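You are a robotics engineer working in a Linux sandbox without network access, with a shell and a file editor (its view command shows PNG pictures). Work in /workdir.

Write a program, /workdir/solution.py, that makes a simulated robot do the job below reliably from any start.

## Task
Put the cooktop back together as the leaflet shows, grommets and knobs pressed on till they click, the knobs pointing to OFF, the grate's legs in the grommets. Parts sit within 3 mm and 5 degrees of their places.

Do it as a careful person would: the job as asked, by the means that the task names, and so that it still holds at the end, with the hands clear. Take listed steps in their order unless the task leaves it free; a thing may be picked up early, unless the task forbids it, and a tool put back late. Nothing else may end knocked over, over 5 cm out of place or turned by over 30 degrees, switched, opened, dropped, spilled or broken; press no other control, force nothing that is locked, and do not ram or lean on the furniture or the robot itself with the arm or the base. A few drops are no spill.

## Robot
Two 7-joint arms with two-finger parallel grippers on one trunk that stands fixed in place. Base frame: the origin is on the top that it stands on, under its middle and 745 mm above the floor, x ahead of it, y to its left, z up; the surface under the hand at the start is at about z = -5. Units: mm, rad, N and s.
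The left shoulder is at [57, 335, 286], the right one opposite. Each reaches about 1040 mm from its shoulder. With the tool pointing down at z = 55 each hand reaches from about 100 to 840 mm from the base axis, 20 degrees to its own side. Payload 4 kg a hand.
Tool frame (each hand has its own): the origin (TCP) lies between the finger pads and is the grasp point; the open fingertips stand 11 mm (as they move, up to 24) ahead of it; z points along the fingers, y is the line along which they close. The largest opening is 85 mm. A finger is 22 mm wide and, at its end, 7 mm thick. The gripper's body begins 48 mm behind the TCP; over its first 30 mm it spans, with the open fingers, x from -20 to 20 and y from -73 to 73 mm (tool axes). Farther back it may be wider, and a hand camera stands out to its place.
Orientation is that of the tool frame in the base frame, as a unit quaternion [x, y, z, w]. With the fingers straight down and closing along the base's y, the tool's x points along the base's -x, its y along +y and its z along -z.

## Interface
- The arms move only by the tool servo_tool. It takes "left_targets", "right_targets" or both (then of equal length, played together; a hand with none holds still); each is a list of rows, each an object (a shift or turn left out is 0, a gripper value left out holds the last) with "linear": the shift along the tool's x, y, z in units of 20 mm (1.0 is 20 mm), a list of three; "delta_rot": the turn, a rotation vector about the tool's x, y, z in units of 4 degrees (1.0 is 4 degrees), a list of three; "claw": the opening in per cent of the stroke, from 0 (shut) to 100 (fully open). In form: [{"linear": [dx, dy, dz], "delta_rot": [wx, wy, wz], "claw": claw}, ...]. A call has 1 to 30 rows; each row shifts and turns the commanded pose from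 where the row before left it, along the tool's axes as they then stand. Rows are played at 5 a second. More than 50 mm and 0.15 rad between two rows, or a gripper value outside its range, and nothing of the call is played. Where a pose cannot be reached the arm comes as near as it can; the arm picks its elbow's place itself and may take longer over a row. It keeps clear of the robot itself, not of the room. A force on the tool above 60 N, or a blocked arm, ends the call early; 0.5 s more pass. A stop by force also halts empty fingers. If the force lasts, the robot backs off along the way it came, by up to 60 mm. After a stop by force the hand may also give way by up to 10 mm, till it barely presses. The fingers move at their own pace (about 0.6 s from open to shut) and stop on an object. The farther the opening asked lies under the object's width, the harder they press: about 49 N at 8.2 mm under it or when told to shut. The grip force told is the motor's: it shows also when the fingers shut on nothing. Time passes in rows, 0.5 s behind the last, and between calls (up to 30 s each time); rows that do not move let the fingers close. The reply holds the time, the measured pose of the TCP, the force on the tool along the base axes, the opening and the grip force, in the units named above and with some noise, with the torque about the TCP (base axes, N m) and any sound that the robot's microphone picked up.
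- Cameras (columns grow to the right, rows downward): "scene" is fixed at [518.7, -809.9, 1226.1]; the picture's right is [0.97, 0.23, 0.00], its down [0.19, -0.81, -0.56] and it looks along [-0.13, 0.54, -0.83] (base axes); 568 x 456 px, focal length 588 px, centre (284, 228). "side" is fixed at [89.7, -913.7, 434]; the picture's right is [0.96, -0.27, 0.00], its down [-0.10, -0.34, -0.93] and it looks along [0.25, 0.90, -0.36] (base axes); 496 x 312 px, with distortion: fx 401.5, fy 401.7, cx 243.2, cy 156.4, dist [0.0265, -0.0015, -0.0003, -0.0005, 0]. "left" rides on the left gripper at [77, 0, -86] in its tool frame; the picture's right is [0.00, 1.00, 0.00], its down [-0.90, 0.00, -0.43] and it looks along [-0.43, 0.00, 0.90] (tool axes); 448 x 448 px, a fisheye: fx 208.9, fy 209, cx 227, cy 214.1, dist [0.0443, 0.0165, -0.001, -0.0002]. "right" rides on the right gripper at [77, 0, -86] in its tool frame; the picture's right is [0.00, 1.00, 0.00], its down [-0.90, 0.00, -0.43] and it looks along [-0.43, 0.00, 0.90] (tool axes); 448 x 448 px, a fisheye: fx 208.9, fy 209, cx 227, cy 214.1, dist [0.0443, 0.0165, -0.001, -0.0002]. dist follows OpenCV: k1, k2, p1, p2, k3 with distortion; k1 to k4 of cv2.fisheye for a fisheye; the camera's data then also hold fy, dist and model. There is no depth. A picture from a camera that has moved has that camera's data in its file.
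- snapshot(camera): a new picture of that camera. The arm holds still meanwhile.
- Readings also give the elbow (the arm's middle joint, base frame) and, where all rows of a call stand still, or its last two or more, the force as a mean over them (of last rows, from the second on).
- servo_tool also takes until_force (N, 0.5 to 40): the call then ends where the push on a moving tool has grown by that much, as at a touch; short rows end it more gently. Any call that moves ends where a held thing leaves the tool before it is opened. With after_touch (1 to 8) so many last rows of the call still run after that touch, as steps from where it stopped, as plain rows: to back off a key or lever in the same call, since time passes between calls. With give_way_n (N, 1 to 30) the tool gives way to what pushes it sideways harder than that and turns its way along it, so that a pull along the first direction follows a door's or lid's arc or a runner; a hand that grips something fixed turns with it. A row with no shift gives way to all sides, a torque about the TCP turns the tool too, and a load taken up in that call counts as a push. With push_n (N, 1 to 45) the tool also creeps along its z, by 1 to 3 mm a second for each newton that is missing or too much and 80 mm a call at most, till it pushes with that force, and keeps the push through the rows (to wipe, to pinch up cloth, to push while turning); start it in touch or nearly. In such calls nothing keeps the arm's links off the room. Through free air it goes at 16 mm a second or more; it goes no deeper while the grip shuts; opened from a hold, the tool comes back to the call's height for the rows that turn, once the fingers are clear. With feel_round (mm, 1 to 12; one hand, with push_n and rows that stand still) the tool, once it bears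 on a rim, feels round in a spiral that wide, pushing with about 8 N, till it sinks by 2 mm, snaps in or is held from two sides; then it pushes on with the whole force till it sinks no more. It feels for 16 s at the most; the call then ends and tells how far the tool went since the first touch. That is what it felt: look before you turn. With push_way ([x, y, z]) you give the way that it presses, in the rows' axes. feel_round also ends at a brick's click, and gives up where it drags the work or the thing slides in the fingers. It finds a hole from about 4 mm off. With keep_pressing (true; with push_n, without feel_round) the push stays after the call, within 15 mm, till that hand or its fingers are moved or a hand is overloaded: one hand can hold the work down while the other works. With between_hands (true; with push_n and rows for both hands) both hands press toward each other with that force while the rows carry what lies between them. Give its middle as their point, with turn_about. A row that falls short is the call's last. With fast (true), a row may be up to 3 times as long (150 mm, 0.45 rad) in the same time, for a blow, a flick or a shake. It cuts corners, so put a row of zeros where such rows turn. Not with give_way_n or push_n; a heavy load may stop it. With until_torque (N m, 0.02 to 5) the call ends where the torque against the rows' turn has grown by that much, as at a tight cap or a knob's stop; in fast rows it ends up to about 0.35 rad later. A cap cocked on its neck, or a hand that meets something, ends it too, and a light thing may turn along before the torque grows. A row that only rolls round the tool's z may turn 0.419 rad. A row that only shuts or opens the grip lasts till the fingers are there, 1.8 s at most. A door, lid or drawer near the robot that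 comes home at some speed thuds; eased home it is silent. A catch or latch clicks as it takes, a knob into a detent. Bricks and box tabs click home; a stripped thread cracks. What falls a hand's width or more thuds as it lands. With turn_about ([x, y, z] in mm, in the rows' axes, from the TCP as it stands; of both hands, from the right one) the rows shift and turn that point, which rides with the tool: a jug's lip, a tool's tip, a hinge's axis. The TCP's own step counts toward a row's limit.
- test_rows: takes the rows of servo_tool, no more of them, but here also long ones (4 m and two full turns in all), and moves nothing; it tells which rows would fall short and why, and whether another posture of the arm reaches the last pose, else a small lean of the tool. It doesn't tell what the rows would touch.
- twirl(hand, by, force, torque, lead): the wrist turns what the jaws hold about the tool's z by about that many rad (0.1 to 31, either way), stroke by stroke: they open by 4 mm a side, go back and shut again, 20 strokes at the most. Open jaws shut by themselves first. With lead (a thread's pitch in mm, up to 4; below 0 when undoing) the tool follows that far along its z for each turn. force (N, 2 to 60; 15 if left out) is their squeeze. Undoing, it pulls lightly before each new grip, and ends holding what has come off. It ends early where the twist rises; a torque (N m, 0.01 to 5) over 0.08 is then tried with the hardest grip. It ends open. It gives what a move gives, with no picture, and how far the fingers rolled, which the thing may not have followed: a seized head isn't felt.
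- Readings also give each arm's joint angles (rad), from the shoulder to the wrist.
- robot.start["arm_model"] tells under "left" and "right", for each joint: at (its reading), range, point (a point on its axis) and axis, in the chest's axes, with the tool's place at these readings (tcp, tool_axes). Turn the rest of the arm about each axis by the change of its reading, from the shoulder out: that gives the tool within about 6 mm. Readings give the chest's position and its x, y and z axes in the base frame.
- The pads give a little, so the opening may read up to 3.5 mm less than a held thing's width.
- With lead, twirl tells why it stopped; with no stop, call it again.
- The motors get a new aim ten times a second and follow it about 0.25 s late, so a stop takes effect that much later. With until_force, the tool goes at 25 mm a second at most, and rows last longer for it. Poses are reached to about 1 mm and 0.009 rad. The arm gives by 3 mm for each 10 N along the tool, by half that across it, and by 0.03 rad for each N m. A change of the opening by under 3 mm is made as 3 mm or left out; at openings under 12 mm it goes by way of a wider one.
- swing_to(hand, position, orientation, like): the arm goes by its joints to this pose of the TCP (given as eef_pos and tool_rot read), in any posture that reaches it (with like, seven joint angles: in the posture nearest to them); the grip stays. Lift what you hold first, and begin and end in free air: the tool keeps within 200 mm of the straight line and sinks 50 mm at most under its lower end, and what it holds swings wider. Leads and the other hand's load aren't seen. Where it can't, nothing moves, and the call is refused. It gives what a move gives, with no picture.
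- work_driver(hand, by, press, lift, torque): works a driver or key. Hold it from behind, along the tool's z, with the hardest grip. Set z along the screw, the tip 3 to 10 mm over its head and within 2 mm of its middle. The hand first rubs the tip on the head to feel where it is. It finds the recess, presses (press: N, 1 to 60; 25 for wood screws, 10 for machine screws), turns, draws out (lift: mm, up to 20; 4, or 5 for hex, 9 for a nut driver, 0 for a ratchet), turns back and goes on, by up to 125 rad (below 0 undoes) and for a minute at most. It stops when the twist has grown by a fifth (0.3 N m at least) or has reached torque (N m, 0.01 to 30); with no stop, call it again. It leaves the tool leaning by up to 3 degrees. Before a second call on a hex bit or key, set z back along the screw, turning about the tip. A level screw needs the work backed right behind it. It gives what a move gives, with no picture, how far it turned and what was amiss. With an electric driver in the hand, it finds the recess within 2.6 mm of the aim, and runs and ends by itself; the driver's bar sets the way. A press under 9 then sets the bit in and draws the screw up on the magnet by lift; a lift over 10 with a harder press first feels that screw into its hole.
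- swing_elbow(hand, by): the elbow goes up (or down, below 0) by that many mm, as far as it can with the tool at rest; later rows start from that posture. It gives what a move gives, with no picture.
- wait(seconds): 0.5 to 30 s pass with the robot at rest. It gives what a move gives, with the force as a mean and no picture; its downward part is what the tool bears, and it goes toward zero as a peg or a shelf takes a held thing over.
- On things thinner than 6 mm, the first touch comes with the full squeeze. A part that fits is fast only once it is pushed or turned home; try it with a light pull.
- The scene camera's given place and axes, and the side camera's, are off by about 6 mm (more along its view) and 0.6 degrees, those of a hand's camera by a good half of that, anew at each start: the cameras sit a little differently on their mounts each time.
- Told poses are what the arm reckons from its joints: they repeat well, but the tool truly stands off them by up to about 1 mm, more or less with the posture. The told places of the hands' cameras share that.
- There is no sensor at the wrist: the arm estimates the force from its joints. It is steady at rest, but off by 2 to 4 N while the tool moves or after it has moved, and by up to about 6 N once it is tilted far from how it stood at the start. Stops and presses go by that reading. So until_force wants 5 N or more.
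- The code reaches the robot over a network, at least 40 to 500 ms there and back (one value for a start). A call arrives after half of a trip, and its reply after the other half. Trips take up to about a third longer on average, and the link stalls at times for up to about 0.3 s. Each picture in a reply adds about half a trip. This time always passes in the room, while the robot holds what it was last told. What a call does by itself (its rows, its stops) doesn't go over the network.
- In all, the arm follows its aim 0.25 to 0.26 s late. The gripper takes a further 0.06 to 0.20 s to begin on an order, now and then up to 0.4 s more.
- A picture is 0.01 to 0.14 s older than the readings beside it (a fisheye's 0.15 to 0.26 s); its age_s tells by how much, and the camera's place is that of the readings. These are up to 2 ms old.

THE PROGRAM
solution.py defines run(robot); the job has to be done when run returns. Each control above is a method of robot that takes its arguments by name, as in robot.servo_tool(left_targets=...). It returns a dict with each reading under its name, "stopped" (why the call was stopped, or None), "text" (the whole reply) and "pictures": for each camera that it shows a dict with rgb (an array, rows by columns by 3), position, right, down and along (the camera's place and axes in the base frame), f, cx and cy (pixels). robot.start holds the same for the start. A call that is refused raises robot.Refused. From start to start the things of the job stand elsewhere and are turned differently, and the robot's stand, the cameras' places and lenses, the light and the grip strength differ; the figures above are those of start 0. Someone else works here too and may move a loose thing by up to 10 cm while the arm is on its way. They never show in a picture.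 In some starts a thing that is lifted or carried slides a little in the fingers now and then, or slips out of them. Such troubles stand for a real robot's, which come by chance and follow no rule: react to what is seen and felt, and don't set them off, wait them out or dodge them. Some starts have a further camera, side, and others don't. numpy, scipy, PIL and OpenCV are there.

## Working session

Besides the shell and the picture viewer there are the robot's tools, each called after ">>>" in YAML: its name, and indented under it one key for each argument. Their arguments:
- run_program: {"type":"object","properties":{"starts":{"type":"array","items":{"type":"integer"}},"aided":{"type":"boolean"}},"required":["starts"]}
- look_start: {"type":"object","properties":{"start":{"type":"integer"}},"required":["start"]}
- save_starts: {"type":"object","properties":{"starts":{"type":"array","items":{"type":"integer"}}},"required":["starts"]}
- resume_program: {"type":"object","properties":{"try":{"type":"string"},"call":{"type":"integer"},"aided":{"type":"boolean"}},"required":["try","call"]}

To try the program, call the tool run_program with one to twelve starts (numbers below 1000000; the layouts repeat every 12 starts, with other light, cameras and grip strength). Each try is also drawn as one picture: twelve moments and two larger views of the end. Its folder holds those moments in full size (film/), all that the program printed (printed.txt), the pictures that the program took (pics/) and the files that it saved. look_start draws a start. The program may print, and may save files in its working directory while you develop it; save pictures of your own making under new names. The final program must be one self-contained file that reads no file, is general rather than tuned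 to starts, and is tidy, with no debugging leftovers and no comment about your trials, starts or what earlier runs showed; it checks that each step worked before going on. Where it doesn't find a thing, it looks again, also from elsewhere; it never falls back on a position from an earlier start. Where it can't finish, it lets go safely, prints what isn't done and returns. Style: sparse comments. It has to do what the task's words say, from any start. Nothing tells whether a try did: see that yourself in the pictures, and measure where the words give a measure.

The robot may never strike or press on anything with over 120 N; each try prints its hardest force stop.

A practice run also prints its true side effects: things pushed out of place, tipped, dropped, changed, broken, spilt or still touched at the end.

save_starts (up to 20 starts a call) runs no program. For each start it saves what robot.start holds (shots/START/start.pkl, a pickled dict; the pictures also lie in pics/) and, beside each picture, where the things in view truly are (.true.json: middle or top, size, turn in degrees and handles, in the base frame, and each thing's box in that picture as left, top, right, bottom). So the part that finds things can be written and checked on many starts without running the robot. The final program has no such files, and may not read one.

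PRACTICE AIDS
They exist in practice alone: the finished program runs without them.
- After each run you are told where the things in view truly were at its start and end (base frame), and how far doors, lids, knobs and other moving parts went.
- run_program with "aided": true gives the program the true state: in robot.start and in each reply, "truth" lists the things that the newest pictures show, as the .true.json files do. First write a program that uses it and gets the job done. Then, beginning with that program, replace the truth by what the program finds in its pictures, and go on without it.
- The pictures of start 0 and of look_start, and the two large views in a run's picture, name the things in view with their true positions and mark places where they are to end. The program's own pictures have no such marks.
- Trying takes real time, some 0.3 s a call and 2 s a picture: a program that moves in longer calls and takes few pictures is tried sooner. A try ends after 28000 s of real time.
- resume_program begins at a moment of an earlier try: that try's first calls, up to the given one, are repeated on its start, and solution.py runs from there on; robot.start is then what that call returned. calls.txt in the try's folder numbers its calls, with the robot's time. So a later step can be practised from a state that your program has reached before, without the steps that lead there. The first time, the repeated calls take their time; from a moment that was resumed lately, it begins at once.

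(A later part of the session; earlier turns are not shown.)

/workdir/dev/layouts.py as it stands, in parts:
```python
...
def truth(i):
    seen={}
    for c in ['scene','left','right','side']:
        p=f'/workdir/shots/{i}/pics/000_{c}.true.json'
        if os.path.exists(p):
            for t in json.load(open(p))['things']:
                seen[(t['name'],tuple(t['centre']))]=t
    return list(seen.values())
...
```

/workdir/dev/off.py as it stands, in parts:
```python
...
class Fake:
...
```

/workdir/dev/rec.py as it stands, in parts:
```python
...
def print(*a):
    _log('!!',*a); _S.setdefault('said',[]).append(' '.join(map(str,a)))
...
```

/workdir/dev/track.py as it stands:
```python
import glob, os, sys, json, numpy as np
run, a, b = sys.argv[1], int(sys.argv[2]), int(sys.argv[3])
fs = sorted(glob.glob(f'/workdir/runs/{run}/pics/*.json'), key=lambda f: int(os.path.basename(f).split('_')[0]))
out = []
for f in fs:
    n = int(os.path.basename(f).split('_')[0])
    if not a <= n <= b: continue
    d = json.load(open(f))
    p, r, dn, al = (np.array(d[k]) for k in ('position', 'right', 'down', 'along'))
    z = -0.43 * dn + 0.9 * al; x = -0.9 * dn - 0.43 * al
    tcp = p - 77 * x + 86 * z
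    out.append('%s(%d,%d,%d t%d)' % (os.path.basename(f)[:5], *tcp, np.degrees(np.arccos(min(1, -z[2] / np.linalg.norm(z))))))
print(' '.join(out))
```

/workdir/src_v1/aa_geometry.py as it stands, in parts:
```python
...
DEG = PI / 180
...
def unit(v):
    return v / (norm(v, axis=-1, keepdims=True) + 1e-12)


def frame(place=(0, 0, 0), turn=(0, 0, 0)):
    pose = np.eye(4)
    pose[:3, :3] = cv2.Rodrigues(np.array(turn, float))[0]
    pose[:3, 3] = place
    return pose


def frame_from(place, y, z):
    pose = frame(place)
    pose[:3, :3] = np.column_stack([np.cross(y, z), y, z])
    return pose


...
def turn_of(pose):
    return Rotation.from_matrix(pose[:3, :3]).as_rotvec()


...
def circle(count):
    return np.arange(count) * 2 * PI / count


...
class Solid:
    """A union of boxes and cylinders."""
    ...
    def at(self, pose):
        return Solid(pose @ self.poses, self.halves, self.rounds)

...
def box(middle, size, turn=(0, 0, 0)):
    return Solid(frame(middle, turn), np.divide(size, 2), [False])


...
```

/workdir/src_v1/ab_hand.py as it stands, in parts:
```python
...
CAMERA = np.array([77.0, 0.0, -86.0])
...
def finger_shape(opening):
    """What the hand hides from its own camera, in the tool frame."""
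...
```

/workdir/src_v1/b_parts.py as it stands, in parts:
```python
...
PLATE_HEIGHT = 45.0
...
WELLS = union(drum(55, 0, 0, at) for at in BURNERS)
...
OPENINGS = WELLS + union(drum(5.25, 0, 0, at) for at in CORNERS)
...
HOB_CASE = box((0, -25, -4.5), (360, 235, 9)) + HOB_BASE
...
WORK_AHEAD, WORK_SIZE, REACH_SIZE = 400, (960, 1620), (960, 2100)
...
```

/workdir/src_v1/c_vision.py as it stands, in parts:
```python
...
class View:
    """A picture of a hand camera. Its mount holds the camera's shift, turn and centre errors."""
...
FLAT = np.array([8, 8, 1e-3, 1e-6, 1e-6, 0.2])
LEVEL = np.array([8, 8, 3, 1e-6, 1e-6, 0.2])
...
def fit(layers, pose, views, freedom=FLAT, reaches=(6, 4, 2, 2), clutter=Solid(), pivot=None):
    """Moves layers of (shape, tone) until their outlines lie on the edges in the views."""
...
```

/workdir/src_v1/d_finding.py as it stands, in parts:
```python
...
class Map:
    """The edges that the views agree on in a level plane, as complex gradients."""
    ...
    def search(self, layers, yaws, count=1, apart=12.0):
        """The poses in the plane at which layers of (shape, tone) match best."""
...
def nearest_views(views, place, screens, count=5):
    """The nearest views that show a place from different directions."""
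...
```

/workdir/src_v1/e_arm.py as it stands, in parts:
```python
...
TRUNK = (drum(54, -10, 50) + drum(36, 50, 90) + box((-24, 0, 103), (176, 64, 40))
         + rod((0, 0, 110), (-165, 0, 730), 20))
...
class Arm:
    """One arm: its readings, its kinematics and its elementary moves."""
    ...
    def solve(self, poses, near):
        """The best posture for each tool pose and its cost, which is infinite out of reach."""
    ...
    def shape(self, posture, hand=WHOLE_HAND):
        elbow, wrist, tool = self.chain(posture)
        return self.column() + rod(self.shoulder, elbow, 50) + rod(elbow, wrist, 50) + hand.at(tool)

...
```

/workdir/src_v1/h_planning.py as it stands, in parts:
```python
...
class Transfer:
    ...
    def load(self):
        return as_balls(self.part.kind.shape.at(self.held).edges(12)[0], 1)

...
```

```bash
cd /workdir && grep -n "def find_hob" -B2 -A62 src/d_finding.py; grep -n "def locate_hob" -B30 -A75 src/d_finding.py | cut -d- -f2- | head -130; python - <<'EOF'
import glob, os
from PIL import Image
d='/workdir/runs/039_start127/pics/'
fs=sorted(glob.glob(d+'*.png'), key=lambda f:int(os.path.basename(f).split('_')[0]))
fs=[f for f in fs if 'left' in f or 'right' in f]
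print(len(fs))
m=Image.new('RGB',(336*4,336*3))
for i,f in enumerate(fs[2:14]): m.paste(Image.open(f).convert('RGB').resize((336,336)),(336*(i%4),336*(i//4)))
m.save('/tmp/last.png')
EOF
```

```text
189-                - Counter(part.kind for part in self.loose + self.mounted))
190-
191:    def find_hob(self, views):
192-        found = locate_hob(views)
193-        if found:
194-            self.hob = found.pose
195-        return found is not None
196-
197-    def find_furniture(self, views):
198-        def plane(screens, height=0, pitch=5):
199-            return Map(views, self.work_middle + height * Z, WORK_SIZE, (case + screens).grown(4), pitch)
200-
201-        case = HOB_CASE.at(self.hob)
202-        corners = plane(Solid()).search([(TABLE_CORNER, 'warm'), (TABLE_CORNER, 'bright')],
203-                                        np.arange(-16, 16, 0.5) * DEG)
204-        if not corners:
205-            return False
206-        self.off_table = OFF_TABLE.at(corners[0])
207-        guesses = plane(self.off_table).search([(LEAFLET_FOOT, 'grey')],
208-                                               np.arange(-30, 30, 1.5) * DEG, 3, 30)
209-        leaflet = best_of((fit([(LEAFLET_SHEET, 'grey')], guess, views, FLAT, (10, 6, 4, 3), case)
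210-                           for guess in guesses), 0.15)
211-        if not leaflet:
212-            return False
213-        self.leaflet = LEAFLET.at(leaflet.pose)
214-        self.furniture = self.leaflet.grown(4) + WALL_AND_COUNTER.at(corners[0])
215-        guesses = plane(self.off_table + self.leaflet, 13, 2.5).search(BLOCK_LOOKS, circle(72)[:36], 3)
216-        block = best_of((fit(BLOCK_LOOKS, raised(guess, -13), views, FLAT, (3, 2, 2))
217-                         for guess in guesses), 0.25)
218-        if block:
219-            self.block = BLOCK.at(block.pose)
220-            self.block_seats = [block.pose @ frame((*at, 6)) for at in BLOCK_HOLES]
221-        note('furniture', corner=corners[0], leaflet=leaflet, block=block)  # dev
222-        return True
223-
224-    def fit_hob(self, guess, views, clutter=Solid(), pivot=None):
225-        grommets = union(part.solid for part in self.mounted if part.kind is GROMMET)
226-        others = union(part.solid for part in self.mounted if part.kind is not GROMMET)
227-        clutter = (clutter + others.at(guess @ inv(self.hob))).grown(1.5)
228-        return fit([(OPENINGS + grommets.at(inv(self.hob)), 'dark')], guess, views,
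229-                   BARELY, (4, 3, 2, 2), clutter, pivot)
230-
231-    def move_hob(self, pose):
232-        for part in self.mounted:
233-            part.pose = pose @ inv(self.hob) @ part.pose
234-        self.hob = pose
235-
236-    def shows_seated(self, part, views, tolerance):
237-        if not views:
238-            return False
239-        found = fit([(shape, 'any') for shape, _ in part.kind.looks()], part.pose, views, FLAT, (2, 2))
240-        note('mounted', part=part, found=found)  # dev
241-        return found.score > 0.35 and gap(found.pose, part.pose) < tolerance
242-
243-    def layers(self, part):
244-        """On the plate nothing bright stands out, and in a well nothing dark."""
245-        layers = part.kind.looks(part.pose)
246-        if self.over(HOB_CASE if part.kind.shiny else WELLS, part.middle):
247-            return [(shape, 'any') for shape, _ in layers]
248-        return layers
249-
250-    def is_grommet_in_well(self, part):
251-        return (part.kind is GROMMET and part.middle[2] < self.hob[2, 3] + 4
252-                and self.over(WELLS, part.middle))
253-
        return tuple((np.round(offsets[:, :2] / self.pitch).astype(int) % self.shape).T)

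    def response(self, points, outward, tone):
        """How well an outline matches, for each cell that its origin may lie on."""
        kernel, directions = np.zeros(self.shape, complex), unit(outward[:, :2]) @ (1, 1j)
        np.add.at(kernel, self.cells(points), directions ** (2 if tone == 'any' else 1))
        return np.fft.ifft2(self.spectra[tone] * np.fft.fft2(kernel).conj()).real / len(points)

    def search(self, layers, yaws, count=1, apart=12.0):
        """The poses in the plane at which layers of (shape, tone) match best."""
        outlines = [(*shape.outline(3000 * Z, 3), tone) for shape, tone in layers]
        best, best_yaw = np.zeros(self.shape), np.zeros(self.shape)
        for yaw in yaws:
            turn = frame(turn=yaw * Z)
            score = np.mean([self.response(apply(turn, points), apply(turn, outward), tone)
                             for points, outward, tone in outlines], axis=0)
            best_yaw[score > best] = yaw
            best = np.maximum(best, score)
        poses = []
        while len(poses) < count and best.max() > 0.1:
            i, j = np.unravel_index(best.argmax(), best.shape)
            poses.append(frame(self.corner + self.pitch * np.array([i, j, 0]), best_yaw[i, j] * Z))
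            cv2.circle(best, (int(j), int(i)), int(apart / self.pitch), 0, -1)
        return poses


def best_of(fits, least=0.0):
    return max((f for f in fits if f.score > least), key=lambda f: f.score, default=None)


70:def locate_hob(views):
    plane = Map(views, (WORK_AHEAD, 0, PLATE_HEIGHT - 5), REACH_SIZE, pitch=5)
    guesses = plane.search([(WELLS, 'dark'), (HOB_CASE, 'grey')], circle(72), count=3, apart=30)
    found = best_of((fit([(OPENINGS, 'dark')], guess, views, LEVEL, (8, 6, 4, 3))
                     for guess in guesses), 0.28)
    if not found:
        return None

    def redness(pose):
        marks = apply(pose, (OFF_MARKS[:, None] + np.mgrid[-6:7:2, -6:7:2, :1].T.reshape(-1, 3))
                      .reshape(-1, 3))
        colours = [sample(v.rgb, v.project(marks))[v.shows(marks)] for v in views]
        return sum((c @ (1, -2, 1)).max(initial=0) for c in colours)

    found.pose = max((found.pose, found.pose @ frame(turn=PI * Z)), key=redness)
    return found


def nearest_views(views, place, screens, count=5):
    """The nearest views that show a place from different directions."""
    chosen = []
    for view in sorted(views, key=lambda v: norm(v.eye - place)):
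        way = unit(view.eye - place)
        if (way[2] > 0.5 and len(chosen) < count
                and all(norm(way - unit(other.eye - place)) > 0.1 for other in chosen)
                and view.shows(place[None], screens)[0]):
            chosen.append(view)
    return chosen


def tumbled_poses(kind, tone, views, place, span, screens):
    """For each tilt, the likeliest poses of a part that lies within a span of a place."""
    def cast(eye, points):
        return eye + (points - eye) * (eye[2] - place[2]) / (eye[2] - points[:, 2:])

    spots = place + np.mgrid[-span:span:1.5, -span:span:1.5, -6:22:2].reshape(3, -1).T
    planes = [Map([view], place, [2 * (span + kind.radius) + 50] * 2, screens, 1.5) for view in views]
    cells = [plane.cells(cast(view.eye, spots) - plane.corner) for view, plane in zip(views, planes)]
    for tilt in np.linspace(0, PI, 11):
        found = []
        for yaw, spin in itertools.product(circle(1 + round(16 * np.sin(tilt))),
                                           (0, PI / 2) if kind is KNOB else (0,)):
            pose = frame(place, yaw * Z) @ frame(turn=tilt * X) @ frame(-kind.height / 2 * Z, spin * Z)
            score = 0
            for view, plane, at in zip(views, planes, cells):
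                points, outward = kind.shape.at(pose).outline(view.eye, 3)
                score = score + plane.response(cast(view.eye, points) - place, outward, tone)[at]
            found.append((score.max(), frame(spots[score.argmax()] - place) @ pose))
        yield from (pose for _, pose in sorted(found, key=lambda f: f[0])[-2:])


def turned_to_pointer(pose, views):
    """Turns a knob's pose about its axis until the pointer lies on the white stripe."""
    stripes = np.array([[(x, y, 27) for y in range(6, 15, 2)] for x in (-4.5, 0, 4.5)])

    def contrast(trial):
        light = np.array([sample(v.tones['dark'], v.project(apply(trial, stripes))) for v in views])
        return (light[:, 1] - np.maximum(light[:, 0], light[:, 2])).mean()

    return max((pose @ frame(turn=yaw * Z) for yaw in circle(90)), key=contrast)


def darkness(place, views, radii=(5, 20)):
    """How much darker the first of two circles round a place is than the second."""
    around = np.c_[np.cos(circle(24)), np.sin(circle(24)), np.zeros(24)]
    first, second = ([sample(view.tones['dark'], view.project(place + radius * around)) + 0.02
                      for view in views] for radius in radii)
    return np.log(np.percentile(second, 25, axis=1) / np.median(first, axis=1)).mean()


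def darkest_spot(well, views):
    spots = [well + (radius * np.cos(angle), radius * np.sin(angle), -4)
             for radius in range(25, 46, 5) for angle in circle(48)]
    return max(spots, key=lambda spot: darkness(spot, views))


34
```

View /tmp/last.png

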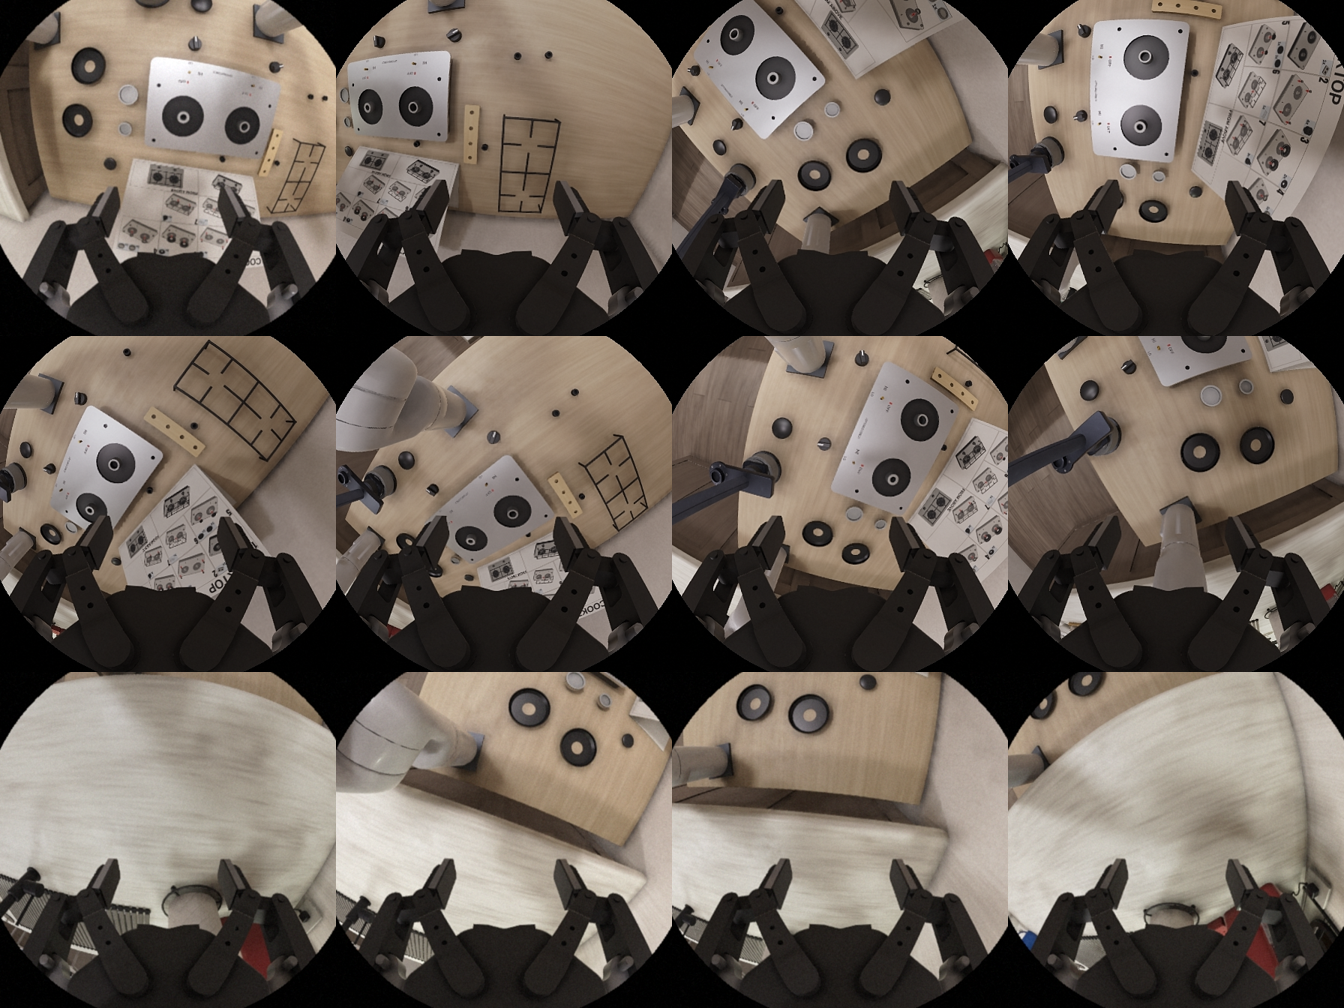

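```bash
cd /workdir && sed -n 1,40p src/d_finding.py; cat src/c_vision.py | sed -n 1,135p; grep -n "WELLS\b\|OPENINGS\|HOB_CASE\|REACH_SIZE\|WORK_SIZE\|PLATE_HEIGHT" src/b_parts.py; python dev/track.py 039_start127 0 200; ls dev
```

```text
# ---------------------------------------------------------------- finding things

PLAIN, LIKELY, POSSIBLE = 0.8, 0.62, 0.52


def median_of_seen(stack):
    stack = np.sort(stack, axis=0)
    count = np.isfinite(stack).sum(0, keepdims=True)
    return sum(np.take_along_axis(stack, i, 0)[0] for i in ((count - 1) // 2, count // 2)) / 2


class Map:
    """The edges that the views agree on in a level plane, as complex gradients."""

    def __init__(self, views, middle, size, screens=Solid(), pitch=2.5):
        self.pitch, self.shape = pitch, [int(side / pitch / 6) * 6 for side in size]
        self.corner = np.array(middle) - np.r_[self.shape, 0] * pitch / 2
        points = self.corner + pitch * np.dstack([*np.indices(self.shape), np.zeros(self.shape)])
        coarse, stack = points[1::3, 1::3], []
        for view in views:
            seen = view.shows(coarse.reshape(-1, 3), screens).reshape(coarse.shape[:2])
            seen &= unit(view.eye - coarse)[..., 2] > 0.55
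            if seen.any():
                seen = np.kron(seen, np.ones((3, 3), bool))
                tones = sample(np.dstack([view.tones['dark'], view.tones['grey']]),
                               view.project(points))
                tones[..., 0] = 0.6 * np.log(np.maximum(tones[..., 0], 0) + 0.08)
                tones -= np.percentile(tones[seen], 65, axis=0)
                stack.append(np.where(seen[..., None], tones, np.nan))
        tones = median_of_seen(np.array(stack or [np.zeros((*self.shape, 2))]))
        slopes = [cv2.GaussianBlur(np.nan_to_num(np.gradient(tones, axis=i)), (0, 0), 1.0)
                  for i in (0, 1)]
        slopes = slopes[0] + 1j * slopes[1]
        slopes /= np.abs(slopes) + 0.05
        dark, grey = (np.fft.fft2(slopes[..., i]) for i in (0, 1))
        self.spectra = {'dark': dark, 'bright': -dark, 'grey': grey, 'warm': -grey,
                        'any': np.fft.fft2((slopes ** 2 / (np.abs(slopes) + 1e-6)).sum(-1))}

    def cells(self, offsets):
        return tuple((np.round(offsets[:, :2] / self.pitch).astype(int) % self.shape).T)
# ---------------------------------------------------------------- pictures

def sample(image, pixels):
    pixels = np.atleast_2d(pixels).astype(np.float32)
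    flat = pixels.ndim == 2
    values = cv2.remap(image, pixels[:, None] if flat else pixels, None, cv2.INTER_CUBIC,
                       borderMode=cv2.BORDER_REPLICATE)
    return values[:, 0] if flat else values


class View:
    """A picture of a hand camera. Its mount holds the camera's shift, turn and centre errors."""

    def __init__(self, picture, mount, robot_shape):
        self.picture, self.mount, self.robot_shape = picture, mount, robot_shape
        self.told = frame_from(picture['position'], picture['down'], picture['along'])
        self.rgb = picture['rgb'].astype(np.float32)
        light = self.rgb @ np.float32([0.45, 0.4, 0.15])
        light /= np.percentile(light[40:230, 70:380], 65) + 1
        soft = cv2.GaussianBlur(self.rgb, (0, 0), 0.7) + 12
        warmth = np.log(soft[..., 0] / soft[..., 2])
        # Each of these rises from a thing of that tone to its surroundings.
        self.tones = {'dark': light, 'bright': -light, 'grey': 2 * warmth}
        self.tones['any'] = np.dstack([light, 1.2 * warmth])

    @property
    def eye(self):
        return apply(self.told, self.mount[:3])

    def project(self, points, mount=None):
        mount = self.mount if mount is None else mount
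        camera, lens = self.told @ frame(mount[:3], mount[3:6]), self.picture
        local = (points - camera[:3, 3]) @ camera[:3, :3]
        off_axis = np.hypot(local[..., 0], local[..., 1]) + 1e-9
        angle = np.arctan2(off_axis, local[..., 2])
        scale = angle * np.polyval([*lens['dist'][::-1], 1], np.minimum(angle ** 2, 3)) / off_axis
        return (local[..., :2] * scale[..., None] * (lens['f'], lens['fy'])
                + (lens['cx'], lens['cy']) + mount[6:])

    def shows(self, points, screens=Solid()):
        pixels = self.project(points)
        seen = ((pixels > 4) & (pixels < np.subtract(self.rgb.shape[1::-1], 5))).all(1)
        seen &= unit(points - self.eye) @ self.told[:3, 2] > np.cos(1.02)
        seen[seen] = ~(self.robot_shape + screens).covers(self.eye, points[seen], in_front=True)
        return seen

    def find_edges(self, points, outward, tone, reach):
        """The edge next to each outline point: its pixel, its normal and its strength."""
        def slopes_of(image):
            profiles = sample(image, pixels[:, None] + normals[:, None] * steps[:, None])
            return cv2.GaussianBlur(np.gradient(profiles, 0.5, axis=1), (5, 1), 0.9)

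        pixels = self.project(points)
        tangents = self.project(points + 0.1 * np.cross(unit(points - self.eye), outward)) - pixels
        normals = unit(tangents[:, ::-1] * (1, -1))
        steps = np.arange(-reach - 1, reach + 1.01, 0.5)
        slopes = slopes_of(self.tones[tone])
        slopes = norm(slopes, axis=2) if tone == 'any' else slopes
        rows = np.arange(len(points))
        best = (slopes * np.exp(-0.5 * (steps / reach) ** 2))[:, 1:-1].argmax(1) + 1
        before, peak, after = (slopes[rows, best + i] for i in (-1, 0, 1))
        bend = np.minimum(before - 2 * peak + after, -1e-6)
        offsets = steps[best] + np.clip((before - after) / (4 * bend), -0.5, 0.5)
        if tone == 'dark':
            # In a shadow, a black thing differs from the wood mainly by its colour.
            peak = peak + np.clip(0.35 * slopes_of(self.tones['grey'])[rows, best], 0, np.abs(peak))
        return pixels + normals * offsets[:, None], normals, np.clip(peak / 0.04 - 0.75, 0, 1)


class Match:
    """The outline of a shape, paired with the edges near it in one view."""

    def __init__(self, view, shape, tone, pose, reach, clutter):
        eye = apply(inv(pose), view.eye)
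        points, outward = shape.outline(eye, np.clip(shape.halves.max() / 12, 1.5, 8))
        placed = apply(pose, points)
        seen = view.shows(placed) & ~clutter.covers(view.eye, placed)
        if not shape.halves[:, 2].any():
            seen &= unit(apply(inv(shape.poses[0]), eye))[2] > 0.25
        self.view, self.points, self.share = view, points[seen], seen.sum() / max(len(seen), 1)
        self.pixels, self.normals, self.strength = np.zeros((0, 2)), np.zeros((0, 2)), np.zeros(0)
        if seen.any():
            self.pixels, self.normals, self.strength = view.find_edges(
                placed[seen], outward[seen] @ pose[:3, :3].T, tone, reach)
            # Blur moves an edge toward its darker side.
            self.pixels += self.normals * {'dark': 0.4, 'bright': -0.4}.get(tone, 0)

    def errors(self, pose, mount=None):
        pixels = self.view.project(apply(pose, self.points), mount)
        return ((pixels - self.pixels) * self.normals).sum(1)


def robust_step(errors, spread, weights, scale, drift=0.0):
    """The change of parameters that cancels most errors; spread is each one's expected size."""
    now = errors(0 * spread)
    slopes = np.column_stack([(errors(step * 0.01) - now) * 100 for step in np.diag(spread)])
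    change = np.zeros(len(spread))
    for width in (3 * scale, 1.5 * scale, scale, scale):
        weighted = slopes.T * weights / (1 + ((now + slopes @ change) / width) ** 2) ** 2
        change = -np.linalg.solve(weighted @ slopes + 0.5 * np.eye(len(spread)),
                                  weighted @ now + 0.5 * drift / spread)
    return change * spread


@dataclass
class Fit:
    pose: np.ndarray
    score: float             # share of the visible outline that lies on an edge
    seen: float = 0.0        # share of the outline that is visible in the best view
    seen_again: float = 0.0  # and in the second best

    @property
    def trust(self):
        return self.score * min(1, self.seen / 0.65) * min(1, 0.5 + self.seen_again / 0.8)


FLAT = np.array([8, 8, 1e-3, 1e-6, 1e-6, 0.2])
LEVEL = np.array([8, 8, 3, 1e-6, 1e-6, 0.2])
FREE = np.array([5, 5, 4, 0.2, 0.2, 0.2])
IN_FINGERS = np.array([2, 1, 1, 0.03, 0.05, 0.03])
BARELY = np.array([2, 2, 0.05, 1e-6, 1e-6, 0.002])


def fit(layers, pose, views, freedom=FLAT, reaches=(6, 4, 2, 2), clutter=Solid(), pivot=None):
    """Moves layers of (shape, tone) until their outlines lie on the edges in the views."""
    def matched(reach):
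        found = [Match(view, shape, tone, pose, reach, clutter)
                 for view in views for shape, tone in layers]
        return found, np.concatenate([m.strength for m in found])

    def moved(change):
        return pivot @ frame(change[:3], change[3:]) @ inv(pivot) @ pose

    def errors(change):
        trial = moved(change)
5:PLATE_HEIGHT = 45.0
10:WELLS = union(drum(55, 0, 0, at) for at in BURNERS)
12:OPENINGS = WELLS + union(drum(5.25, 0, 0, at) for at in CORNERS)
14:HOB_CASE = box((0, -25, -4.5), (360, 235, 9)) + HOB_BASE
40:WORK_AHEAD, WORK_SIZE, REACH_SIZE = 400, (960, 1620), (960, 2100)
000_l(419,489,336 t0) 000_s(-27,862,720 t70) 000_s(496,-620,496 t80) 000_r(373,46,347 t0) 003_r(373,46,347 t0) 006_l(419,489,336 t0) 013_l(395,-110,334 t0) 016_l(450,97,334 t0) 020_l(488,337,333 t0) 024_l(244,349,333 t0) 029_l(210,99,334 t0) 033_l(151,-153,334 t0) 041_r(189,-683,334 t0) 045_r(208,-421,334 t0) 048_r(449,-453,333 t0) 052_r(410,-672,334 t0) 057_r(276,-239,334 t0) 061_r(305,48,334 t0) 064_r(518,-17,334 t0) 068_r(518,-247,334 t0) 073_l(518,303,334 t0) 077_l(519,533,334 t0) 081_l(460,770,334 t0) 084_l(238,760,334 t0) 088_l(218,533,334 t0) 092_l(161,346,333 t0) 096_l(373,192,334 t0) 099_l(350,367,334 t0) 103_l(361,559,334 t0) 106_l(148,523,333 t0) 111_l(206,301,333 t0) 116_l(167,31,333 t0) 122_r(147,-486,334 t0) 127_r(205,-219,334 t0) 130_r(427,-259,334 t0) 134_r(388,-479,333 t0)
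base0.py
calib_test.py
cam.py
case_test.py
cases.pkl
cases.py
collect.py
confstats.py
ev.sh
exp1.py
faults.py
kin0.py
layouts.py
lg.sh
measure.py
off.py
plan_test.py
rec.py
rim.py
seat.py
seats.pkl
seats.py
slides.py
stands.py
stats.py
sub.py
survey_test.py
t.py
t10.py
t11.py
t12.py
t13.py
t14.py
t15.py
t16.py
t2.py
t3.py
t4.py
t5.py
t6.py
t7.py
t8.py
t9.py
track.py
truths.txt
well.py
x_left.npy
x_right.npy
```

```bash
cd /workdir && sed -n 135,168p src/c_vision.py; sed -n 1,45p src/b_parts.py; sed -n 1,40p dev/survey_test.py; cat dev/rec.py | head -50
```

```text
        trial = moved(change)
        return np.concatenate([m.errors(trial) for m in matches])

    if pivot is None:
        pivot = frame(apply(pose, layers[0][0].poses[:, :3, 3].mean(0)))
    for reach in reaches:
        matches, strength = matched(reach)
        pose = moved(robust_step(errors, freedom, strength, reach / 2))
    matches, strength = matched(2)
    on_edge = strength * np.exp(-errors(np.zeros(6)) ** 2 / 1.5)
    shares = sorted((m.share for m in matches[::len(layers)]), reverse=True)
    return Fit(pose, on_edge.sum() / max(len(on_edge), 8), *shares[:2])


def calibrate(views, hob, height_doubt):
    """Corrects the mount of the views' camera on the bare cooktop and returns the cooktop's pose."""
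    def moved(change):
        return hob @ frame(change[8:11], change[11] * Z)

    def errors(change):
        return np.concatenate([m.errors(moved(change), mount + change[:8])
                               for m in matches]) + change[12]

    mount = views[0].mount
    spread = np.array([3, 3, 3, 0.006, 0.006, 0.006, 1.5, 1.5, 10, 10, height_doubt, 0.1, 0.3])
    for reach in (10, 8, 5, 3, 2, 2):
        matches = [Match(view, OPENINGS, 'dark', hob, reach, Solid()) for view in views]
        strength = np.concatenate([m.strength for m in matches])
        step = robust_step(errors, spread, strength, reach / 2.5, np.r_[mount, np.zeros(5)])
        mount += step[:8]
        hob = moved(step)
    return hob


# ---------------------------------------------------------------- the cooktop and its parts
# The cooktop's frame lies on its plate between the burners, with y away from the knobs.
# A part's frame lies under its middle, with z up as it is mounted.

PLATE_HEIGHT = 45.0
CORNERS = [(x, y) for y in (72.5, -72.5) for x in (-155, 155)]
BURNERS = [(-85, 0), (85, 0)]
SPINDLES = [(-85, -112.7), (85, -112.7)]
OFF_MARKS = np.array([(-85, -88, 0), (85, -88, 0)])
WELLS = union(drum(55, 0, 0, at) for at in BURNERS)
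HUBS = union(drum(15, -10, 11, at) for at in BURNERS)
OPENINGS = WELLS + union(drum(5.25, 0, 0, at) for at in CORNERS)
HOB_BASE = box((0, -25, -27), (340, 215, 36))
HOB_CASE = box((0, -25, -4.5), (360, 235, 9)) + HOB_BASE
BESIDE_HOB = [(0, 150, 0), (240, -25, 0), (0, -200, 0), (-240, -25, 0)]
HOB = (HOB_BASE
       + union(box((0, y, -5), (360, depth, 10)) for y, depth in ((73.75, 37.5), (-98.75, 87.5)))
       + union(box((x, 0, -5), (width, 110, 10)) for x, width in ((-160, 40), (0, 60), (160, 40)))
       + union(hoop(55, 20, -10, 0, at) for at in BURNERS) + HUBS
       + union(drum(3, 0, 13, at) for at in SPINDLES))

# The leaflet's frame lies in the middle of its lower edge, with x toward the wall.
LEAFLET_SLOPE = frame(turn=-54 * DEG * Y)
LEAFLET_FOOT = box((20, 0, 0), (40, 420, 0))
LEAFLET_SHEET = box((164, 0, 0), (328, 420, 0)).at(LEAFLET_SLOPE)
LEAFLET = box((164, 0, -80), (328, 420, 160)).at(LEAFLET_SLOPE)
BLOCK = box((0, 0, 6.5), (175, 40, 13))
BLOCK_HOLES = [(x, 0) for x in (-67.5, -22.5, 22.5, 67.5)]
BLOCK_LOOKS = [(box((0, 0, 13), (175, 40, 0)), 'bright'),
               (union(drum(5, 13, 13, at) for at in BLOCK_HOLES), 'dark')]

# The table's frame lies at its far right corner, between the wall and a counter.
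TABLE_CORNER = box((-350, 600, 0), (700, 1200, 0))
TABLE = box((0, 0, -50), (4000, 4000, 100))
OFF_TABLE = (box((298, 600, 0), (600, 3000, 20)) + box((-500, -280, 0), (1400, 600, 20))
             + box((-1090, 600, 0), (600, 3000, 20)))
WALL_AND_COUNTER = (box((103, 600, 0), (200, 3000, 2600), -1.5 * DEG * Y)
                    + box((-500, -310, 0), (1400, 600, 370)))
NOT_YET_SEEN = box((0, 0, 0), (3000, 3000, 560)) + box((750, 0, 500), (200, 3000, 1600))
WORK_AHEAD, WORK_SIZE, REACH_SIZE = 400, (960, 1620), (960, 2100)

BAR_HEIGHT = 42.0
GRATE_TIPPINGS = [frame(BAR_HEIGHT * Z, (x, y, 0)) @ frame(-BAR_HEIGHT * Z)
                  for x, y in ((0.25, 0), (-0.25, 0), (0, 0.14), (0, -0.14))]
GRATE_LOOKALIKES = [frame((x, y, 0)) for x in (-77, 0, 77) for y in (-72.5, 0, 72.5)]
from off import *
import off
def one(r):
    n=int(r.split('start')[1]);arms,V,hob=calibrated(r);T=[t for k,v in V.items() if k<75 for t in v.truth];out=[r]
    N=int([l for l in open(f'/workdir/runs/{r}/log.txt') if ' explored ' in l][0].split()[0])
    def note(w,**k):
        if w=='candidate':
            p=k['part'];t=min((t for t in T if NAMES.get(t['name']) is p.kind),key=lambda t:norm(p.middle-t['centre']));d=norm(p.middle-t['centre'])
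            if k['taken']: out.append(f"{p.kind.name[0]+p.kind.name[-2:]}{k['score']*100:.0f}"+(f" ERR {d:.1f} tilt {tilt_of(p.pose)/DEG:.0f}/{t['tilt']}" if d>2.5 or abs(tilt_of(p.pose)/DEG-t['tilt'])>5 else ''))
            elif k['score']>.5 and d>6: out.append(f"[{p.kind.name}{k['score']*100:.0f}]")
    off.note=note;V=[v for k,v in V.items() if k<=N];t0=time.time()
    sc=Scene(TRUNK+union(a.column() for a in arms.values()));sc.hob=hob;sc.find_furniture(V);sc.find_on_table(V)
    return ' '.join(out)+f" {[k.name for k in sc.missing()]} {time.time()-t0:.0f}s"
if __name__=='__main__':
    from multiprocessing import Pool
    R=[f.split('/')[-1] for a in sys.argv[1:] for f in sorted(glob.glob(f'/workdir/runs/{a}*'))]
    print('\n'.join(Pool(2).map(one,R,1)))


# ---- development only
import sys, time, pickle, traceback
_NAMES={'grate grommet':GROMMET,'drip ring':RING,'large burner crown':LARGE_CROWN,'small burner crown':SMALL_CROWN,'large burner cap':LARGE_CAP,'small burner cap':SMALL_CAP,'gas knob':KNOB,'pan grate':GRATE}
_S={'truth':[],'clock':0,'n':0,'lines':[],'job':None}
np.set_printoptions(precision=1,suppress=True,linewidth=200)
_print=print
def print(*a):
    _log('!!',*a); _S.setdefault('said',[]).append(' '.join(map(str,a)))
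def _log(*a): _S['lines'].append(f"{_S['n']:4d} {_S['clock']:5.0f} "+' '.join(map(str,a)))
def _err(kind,pose,axes=np.eye(3)):
    m=apply(pose,kind.height/2*Z); T=[t for t in _S['truth'] or [] if _NAMES.get(t['name']) is kind]
    if not T: return ''
    t=min(T,key=lambda t:norm(m-t['centre']))
    s=f"true{(t['centre']-m)@axes} tilt {t['tilt']}/{tilt_of(pose)/DEG:.0f}"
    if kind.turns<3: s+=f" yaw {(t['yaw']-np.arctan2(pose[1,0],pose[0,0])/DEG+180/kind.turns)%(360/kind.turns)-180/kind.turns:.1f}"
    return s
def note(w,**k):
    o=[w];a=k.get('arm');p=k.get('part');f=k.get('found')
    if w=='candidate':
        if k['score']<.45: return
        o+=[p.kind.name,p.middle,'tilt %.0f'%(tilt_of(p.pose)/DEG),'%.2f'%k['score'],'TAKEN' if k['taken'] else '']
    elif w=='furniture': o+=[k['corner'][:2,3]]+[(x.pose[:2,3],'%.2f'%x.score) for x in(k['leaflet'],k['block']) if x]
    elif w=='explored': _S['job']=j=k['job']; o+=[a.mount*[1,1,1,573,573,573,1,1] for a in j.arms]+[apply(j.scene.hob,(0,-25,-45)),[x.name for x in j.scene.missing()]]
    elif w=='plan':
        _S['plan']=q=k['plan'];_S['when']=_rng.choice(_FAULTS) if _rng.random()<_P(q.part.kind) else None;yl=lambda P:'yaw %.0f lean %.0f'%(np.arctan2(-P[0,1],P[1,1])/DEG,np.arcsin(P[2,0])/DEG)
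        o=['=====',q.part.kind.name,q.part.middle,q.arm.side,yl(q.part.pose@q.grip.pose),'->',yl(q.goal@q.grip.pose),'open',q.opening,'cost %.1f'%q.cost,'' if q.way is Z else 'SLANT']
    elif w=='hob': d=f.pose@inv(k['scene'].hob); o+=['%.2f/%.2f'%(f.score,f.seen),np.round(apply(d,k['seat'][:3,3])-k['seat'][:3,3],2).tolist(),'%.2f'%(turn_of(d)[2]/DEG)]
    else:
        if a: o+=[f'w {a.opening} g {a.grip_force} F{a.force}',a.sounds,str(a.stopped or '')[:30]]
        if 'height' in k: o+=['h %.1f'%k['height']]
        P=a.pose@k['held'] if 'held' in k else p.pose if p else None; ax=a.pose[:3,:3] if 'held' in k else np.eye(3)
        if f: o+=['fit %.2f/%.2f'%(f.score,f.seen),(apply(f.pose,p.kind.height/2*Z)-apply(P,p.kind.height/2*Z))@ax,turn_of(f.pose@inv(P))@ax/DEG]
        if p: o+=[_err(p.kind,f.pose if w=='confirm' else P,ax)]
        o+=[f'{x}={v}' for x,v in k.items() if x not in('arm','part','found','held','height')]
    _log(*o)
_rng=np.random.default_rng(0)
_P=globals().get('_P',lambda kind:0); _FAULTS=globals().get('_FAULTS',['swing'])
def _fault(robot,n,k):
    q=_S.get('plan')
    if not q or not _S['when'] or not q.holds() or n!='swing_to': return None
    a=q.arm;last=norm(np.subtract(k['position'],(q.goal@inv(q.held))[:3,3])[:2])<5
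    if not last and (_S['when']=='late' or _rng.random()<.5): return None
    d=(np.array(k['position'])-a.pose[:3,3])*(_rng.uniform(.1,1) if _S['when']=='swing' else _rng.uniform(.75,1))@a.pose[:3,:3]
    t=turn_of(inv(a.pose)@frame(turn=Rotation.from_quat(k['orientation']).as_rotvec()))*.5
    m=int(np.clip(max(norm(d)/25,norm(t)/.14)+1,3,30));_S['when']=None;_S['faults']=_S.get('faults',[])+[q.part.kind]
    rows=[{'linear':(d@frame(turn=t*i/m)[:3,:3]/m/20).tolist(),'delta_rot':(t/m/4/DEG).tolist()} for i in range(m)];rows[-2]['claw']=(q.grip.width+10)/.85
    robot.servo_tool(**{a.side+'_targets':rows});r=robot.servo_tool(**{a.side+'_targets':[{'claw':q.part.kind.squeeze/.85}]})
    return {**r,'stopped':'INJECTED'}
```

```bash
cd /workdir && cat dev/off.py; sed -n 160,190p src/d_finding.py; cat dev/stands.py | head -20; ls shots | wc -l
```

```text
# offline helpers
import sys,glob,pickle,time
sys.path.insert(0,'/workdir/dev')
from cam import grid,gam
import layouts
src=''.join(open(f).read() for f in sorted(glob.glob('/workdir/src/*.py')))
open('/tmp/all.py','w').write(src)
exec(compile(src,'/tmp/all.py','exec'))
np.set_printoptions(precision=2,suppress=True,linewidth=170)
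class Fake:
    def __init__(s,start): s.start=start
def rec(folder,keep=lambda n:n<800):
    start,log=pickle.load(open(f'/workdir/runs/{folder}/rec.pkl','rb'))
    log=[l for l in log if keep(l[2]["n"])]
    arms={s:Arm(Fake(start),s) for s in('left','right')}
    def mk(side,pic,rd):
        for a in arms.values(): a.read(rd)
        a=arms[side];o=arms['left' if side=='right' else 'right']
        v=View(pic,a.mount,TRUNK+a.shape(a.posture,Solid())+o.shape(o.posture)+finger_shape(a.opening).at(a.pose)); v.side=side; v.tool=a.pose; v.n=rd.get("n",0); v.opening=a.opening
        return v
    first=[mk(s,start['pictures'][s],start) for s in arms]
    views=[mk(c,p,r) for c,p,r,t in log]
    for v,l in zip(views,log): v.truth=l[3]
    return arms,first,views
def note(*a,**k): pass
NAMES={'grate grommet':GROMMET,'drip ring':RING,'large burner crown':LARGE_CROWN,'small burner crown':SMALL_CROWN,'large burner cap':LARGE_CAP,'small burner cap':SMALL_CAP,'gas knob':KNOB,'pan grate':GRATE}
def calibrated(folder,*a):
    arms,first,views=rec(folder,*a); hob=locate_hob(first+views[:12]).pose; H=[]
    for a in arms.values():
        H.append(calibrate([v for v in first+views if v.n<=70 and v.side==a.side and norm(v.eye[:2]-hob[:2,3])<330],hob,10))
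    return arms,{v.n:v for v in views},H[0]
def crop(v,c,size,layers=(),pose=None,px=330,g=.6):
    d=unit(np.array(c,float)-v.eye);u=unit(np.cross(v.told[:3,1],d));w=np.cross(d,u)
    a=(np.arange(px)+.5)/px*size-size/2
    im=gam(np.clip(sample(v.rgb,v.project(c+a[None,:,None]*u+a[:,None,None]*w)),0,255),g).copy()
    for sh,tone in layers:
        P=apply(pose,sh.outline(apply(inv(pose),v.eye),size/40)[0]);ok=v.shows(P)
        R=P-v.eye;R=R/(R@d)[:,None]*norm(c-v.eye)
        for r,o in zip(R,ok): cv2.circle(im,(int((r@u/size+.5)*px),int((r@w/size+.5)*px)),1,(0,255,0) if o else (255,0,0),-1)
    return im
        return self.hob[2, 3] - PLATE_HEIGHT

    @property
    def work_middle(self):
        return np.array([WORK_AHEAD, self.hob[1, 3] + 40, self.level])

    def things(self, without=None):
        return HOB.at(self.hob) + self.block + union(
            (part.kind.walls or part.kind.shape).at(part.pose)
            for part in self.loose + self.mounted if part is not without)

    def loose_parts(self, kind):
        """The loose parts of a kind; any that lies on the cooktop has to go first."""
        parts = [part for part in self.loose if part.kind is kind]
        return [part for part in parts if self.over(HOB_CASE, part.middle)] or parts

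    def over(self, solid, place):
        return (place[2] > self.hob[2, 3] - 15
                and solid.at(self.hob).covers(place + 100 * Z, place[None])[0])

    def table(self):
        return TABLE.at(frame(self.level * Z))

    def screens(self, height):
        """What may hide a thing at that height."""
        return self.leaflet + (HOB_CASE.at(self.hob) if height < self.hob[2, 3] - 10 else Solid())

    def missing(self):
        return (Counter(kind for kind, _ in STEPS)
                - Counter(part.kind for part in self.loose + self.mounted))

import os,sys,pickle,numpy as np
sys.path.insert(0,'/workdir/dev')
from layouts import truth
R=[]
for i in sorted(map(int,os.listdir('/workdir/shots'))):
    T=truth(i);h=[t for t in T if t['name']=='cooktop'];P=np.array([t['centre'] for t in T if t['name'] not in('leaflet',)]) if T else np.zeros((1,3))
    R.append((int(h[0]['centre'][1]) if h else 9999,i,i%12,int(h[0]['centre'][0]) if h else 0,int(h[0]['centre'][2]) if h else 0,int(P[:,1].min()),int(P[:,1].max()),int(P[:,0].min()),int(P[:,0].max())))
R.sort()
print(len(R),[r[0] for r in R])
for r in R:
    if not -60<r[0]<200 or not 10<r[4]<40: print(r)
A=np.array([r for r in R if -60<r[0]<200 and 10<r[4]<40]);print(A.min(0),A.max(0))
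120
```

>>> save_starts:
  starts: [127]

```text
shots/127: start.pkl, pics/000_scene.true.json, pics/000_right.true.json, pics/000_left.true.json, pics/000_side.true.json
```

```bash
cd /workdir && cat > dev/hobviews.py <<'EOF'
from off import *
import json,os
from PIL import Image
ST=pickle.load(open('/workdir/shots/127/start.pkl','rb'))
def picviews(run,upto=9999,count=99):
    """Views from a run's saved pictures; arm postures are rebuilt by inverse kinematics."""
    arms={s:Arm(Fake(ST),s) for s in('left','right')};out=[]
    fs=sorted(glob.glob(f'/workdir/runs/{run}/pics/*t.json'),key=lambda f:int(os.path.basename(f).split('_')[0]))
    fs=[f for f in fs if int(os.path.basename(f).split('_')[0])<=upto][:count]
    def tool(d):
        z=-0.43*np.array(d['down'])+0.9*np.array(d['along']);P=frame_from((0,0,0),unit(np.array(d['right'])),unit(z));P[:3,3]=d['position']-P[:3,:3]@CAMERA;return P
    def put(f):
        d=json.load(open(f));a=arms['left' if 'left' in os.path.basename(f) else 'right'];q,c=a.solve(tool(d),a.rest);a.posture=q[0];a.pose=tool(d);return a,d
    for f in fs[:2]: put(f)
    for i,f in enumerate(fs):
        a,d=put(f);o=arms['left' if a.side=='right' else 'right']
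        d['rgb']=np.array(Image.open(f[:-4]+'png').convert('RGB'))
        v=View(d,a.mount,TRUNK+a.shape(a.posture,Solid())+o.shape(o.posture if i<4 else o.rest)+finger_shape(85).at(a.pose));v.side=a.side;v.n=int(os.path.basename(f).split('_')[0]);out.append(v)
    return out
if __name__=='__main__':
    V=picviews('039_start127')
    for n in (4,14,24,34):
        views=V[:n]
        plane = Map(views, (WORK_AHEAD, 0, PLATE_HEIGHT - 5), REACH_SIZE, pitch=5)
        guesses = plane.search([(WELLS, 'dark'), (HOB_CASE, 'grey')], circle(72), count=3, apart=30)
        for g in guesses:
            f=fit([(OPENINGS, 'dark')], g, views, LEVEL, (8, 6, 4, 3))
            print(n,g[:2,3],f.pose[:3,3],'%.2f'%f.score)
EOF
python dev/hobviews.py
```

```text
4 [365. 165.] [366.07 162.7   34.72] 0.37
4 [315. 170.] [315.2  190.3   45.89] 0.11
4 [ 295. -185.] [ 290.23 -216.1    -5.  ] 0.56
14 [360. 170.] [359.82 168.98  36.93] 0.39
14 [310. 175.] [313.75 194.53  49.83] 0.09
14 [430.  65.] [432.43  64.22  38.1 ] 0.28
24 [365. 170.] [362.51 169.31  34.46] 0.27
24 [315. 175.] [314.53 194.01  43.6 ] 0.08
24 [435.  60.] [441.14  56.93  30.94] 0.22
34 [365. 170.] [366.53 165.87  26.49] 0.28
34 [315. 175.] [313.8  190.83  47.25] 0.08
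34 [285. 260.] [287.47 265.47  32.49] 0.17
```

```bash
cd /workdir && nproc && cat dev/layouts.py | head -20 && cat > dev/hobstats.py <<'EOF'
from hobviews import *
import off
PLATE=box((0,-25,0),(360,235,0))
def true_hob(n):
    h=[t for t in layouts.truth({11:23}.get(n%12,n%12)) if t['name']=='cooktop'][0]
    P=frame(h['centre'],h['yaw']*DEG*Z)@frame((0,25,17))
    return frame((6,-600,0))@P if n in(99,2019,123) else P
def runs():
    R={}
    for f in sorted(glob.glob('/workdir/runs/0[1-9]*_start*')):
        if len(glob.glob(f+'/pics/*t.json'))>20: R[int(f.split('start')[1].split('_')[0])]=f.split('/')[-1]
    return R
def one(item):
    n,r=item;V=picviews(r,count=14);T=true_hob(n);out=[]
    for k in (4,14):
        views=V[:k]
        plane = Map(views, (WORK_AHEAD, 0, PLATE_HEIGHT - 5), REACH_SIZE, pitch=5)
        for i,g in enumerate(plane.search([(WELLS, 'dark'), (HOB_CASE, 'grey')], circle(72), count=4, apart=30)):
            f=fit([(OPENINGS, 'dark')], g, views, LEVEL, (8, 6, 4, 3))
            per=[fit([(OPENINGS,'dark'),(PLATE,'grey')],g,[v],FLAT,(10,6,4,3)) for v in nearest_views(views,g[:3,3],Solid())]
            out.append((n,k,i,norm((g-T)[:2,3]),abs(turn_of(inv(T)@g)[2]),f.score,norm((f.pose-T)[:2,3]),[(p.score,p.seen) for p in per]))
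    return out
if __name__=='__main__':
    from multiprocessing import Pool
    R=runs();print(len(R))
    pickle.dump(sum(Pool(4).map(one,R.items(),1),[]),open('/tmp/hobstats.pkl','wb'))
EOF
time OMP_NUM_THREADS=1 OPENBLAS_NUM_THREADS=1 python dev/hobstats.py
```

```text
2
import json,pickle,cv2,numpy as np,os
def truth(i):
    seen={}
    for c in ['scene','left','right','side']:
        p=f'/workdir/shots/{i}/pics/000_{c}.true.json'
        if os.path.exists(p):
            for t in json.load(open(p))['things']:
                seen[(t['name'],tuple(t['centre']))]=t
    return list(seen.values())
if __name__=='__main__':
    tiles=[]
    for i in range(12):
        im=np.full((330,520,3),255,np.uint8)
        P=lambda x,y:(int((900-y)/3),int((850-x)/3))
        s=pickle.load(open(f'shots/{i}/start.pkl','rb'))
        T=truth(i)
        for t in T:
            c=t['centre'];a=np.radians(t['yaw']);u=np.array([np.cos(a),np.sin(a)]);v=np.array([-u[1],u[0]])
            col={'gas knob':(0,0,255),'grate grommet':(0,150,0)}.get(t['name'],(255,0,0) if 'crown' in t['name'] else (0,0,0))
            if t['size'][0]>150 or t['size'][1]>150:
143
real	2m48.478s
user	5m28.711s
sys	0m2.459s
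```

```bash
cd /workdir && cat > dev/hobstats2.py <<'EOF'
import pickle,numpy as np
D=[d for d in pickle.load(open('/tmp/hobstats.pkl','rb'))]
OUT=(11,33,47,93,107,117)
def per(d):
    s=np.array(d[7]).reshape(-1,2)
    return (s[:,0]*s[:,1]).sum()/max(s[:,1].sum(),0.8)
def top(d):
    s=np.array(d[7]).reshape(-1,2)
    return (s[:,0]*np.minimum(1,s[:,1]/.8)).max(initial=0)
for k in (4,14):
    A=[d for d in D if d[1]==k]; ns={d[0] for d in A}-set(OUT)
    good=lambda d:d[0] not in OUT and d[3]<22 and min(d[4],np.pi-d[4])<.2
    T=[d for d in A if good(d)];F=[d for d in A if not good(d)]
    print('views',k,'no true guess',sorted(ns-{d[0] for d in T}),'rank',np.bincount([d[2] for d in T]),'flipped',sum(d[4]>1 for d in T))
    for name,f in(('joint',lambda d:d[5]),('per',per),('top',top)):
        print(' ',name,'true low',[(d[0],round(float(f(d)),2)) for d in sorted(T,key=f)[:7]],'median %.2f'%np.median([f(d) for d in T]))
        print('      false high',[(d[0],round(float(f(d)),2),int(d[3])) for d in sorted(F,key=f)[::-1][:7]])
EOF
python dev/hobstats2.py
```

```text
views 4 no true guess [22, 70] rank [138] flipped 0
  joint true low [(127, 0.37), (36, 0.38), (97, 0.42), (2013, 0.46), (131, 0.46), (2005, 0.48), (60, 0.51)] median 0.76
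      false high [(70, 0.93, 98), (22, 0.86, 98), (120, 0.72, 120), (82, 0.69, 121), (70, 0.68, 86), (24, 0.67, 124), (84, 0.66, 119)]
  per true low [(2008, 0.4), (89, 0.41), (35, 0.42), (50, 0.43), (37, 0.45), (2019, 0.45), (2005, 0.47)] median 0.77
      false high [(23, 0.77, 30), (70, 0.62, 98), (22, 0.61, 98), (116, 0.58, 122), (63, 0.55, 46), (76, 0.55, 53), (60, 0.54, 42)]
  top true low [(9, 0.39), (89, 0.42), (50, 0.43), (2005, 0.5), (6, 0.5), (57, 0.5), (38, 0.52)] median 0.82
      false high [(22, 0.88, 98), (23, 0.86, 30), (70, 0.72, 98), (118, 0.57, 44), (60, 0.57, 42), (132, 0.56, 52), (109, 0.56, 49)]
views 14 no true guess [22, 70] rank [138] flipped 0
  joint true low [(127, 0.39), (97, 0.41), (116, 0.41), (2013, 0.42), (42, 0.44), (131, 0.44), (2010, 0.46)] median 0.69
      false high [(70, 0.94, 98), (22, 0.81, 103), (70, 0.62, 86), (0, 0.6, 373), (84, 0.59, 378), (70, 0.58, 207), (49, 0.55, 123)]
  per true low [(2019, 0.38), (2008, 0.39), (89, 0.45), (99, 0.45), (37, 0.48), (9, 0.5), (35, 0.52)] median 0.77
      false high [(70, 0.69, 98), (22, 0.62, 103), (66, 0.55, 47), (28, 0.55, 49), (51, 0.55, 46), (109, 0.54, 49), (132, 0.54, 52)]
  top true low [(2019, 0.43), (89, 0.52), (99, 0.52), (9, 0.57), (2008, 0.59), (37, 0.63), (35, 0.67)] median 0.89
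      false high [(22, 0.88, 103), (70, 0.76, 98), (51, 0.57, 46), (118, 0.57, 44), (60, 0.57, 42), (63, 0.57, 50), (136, 0.57, 49)]
```

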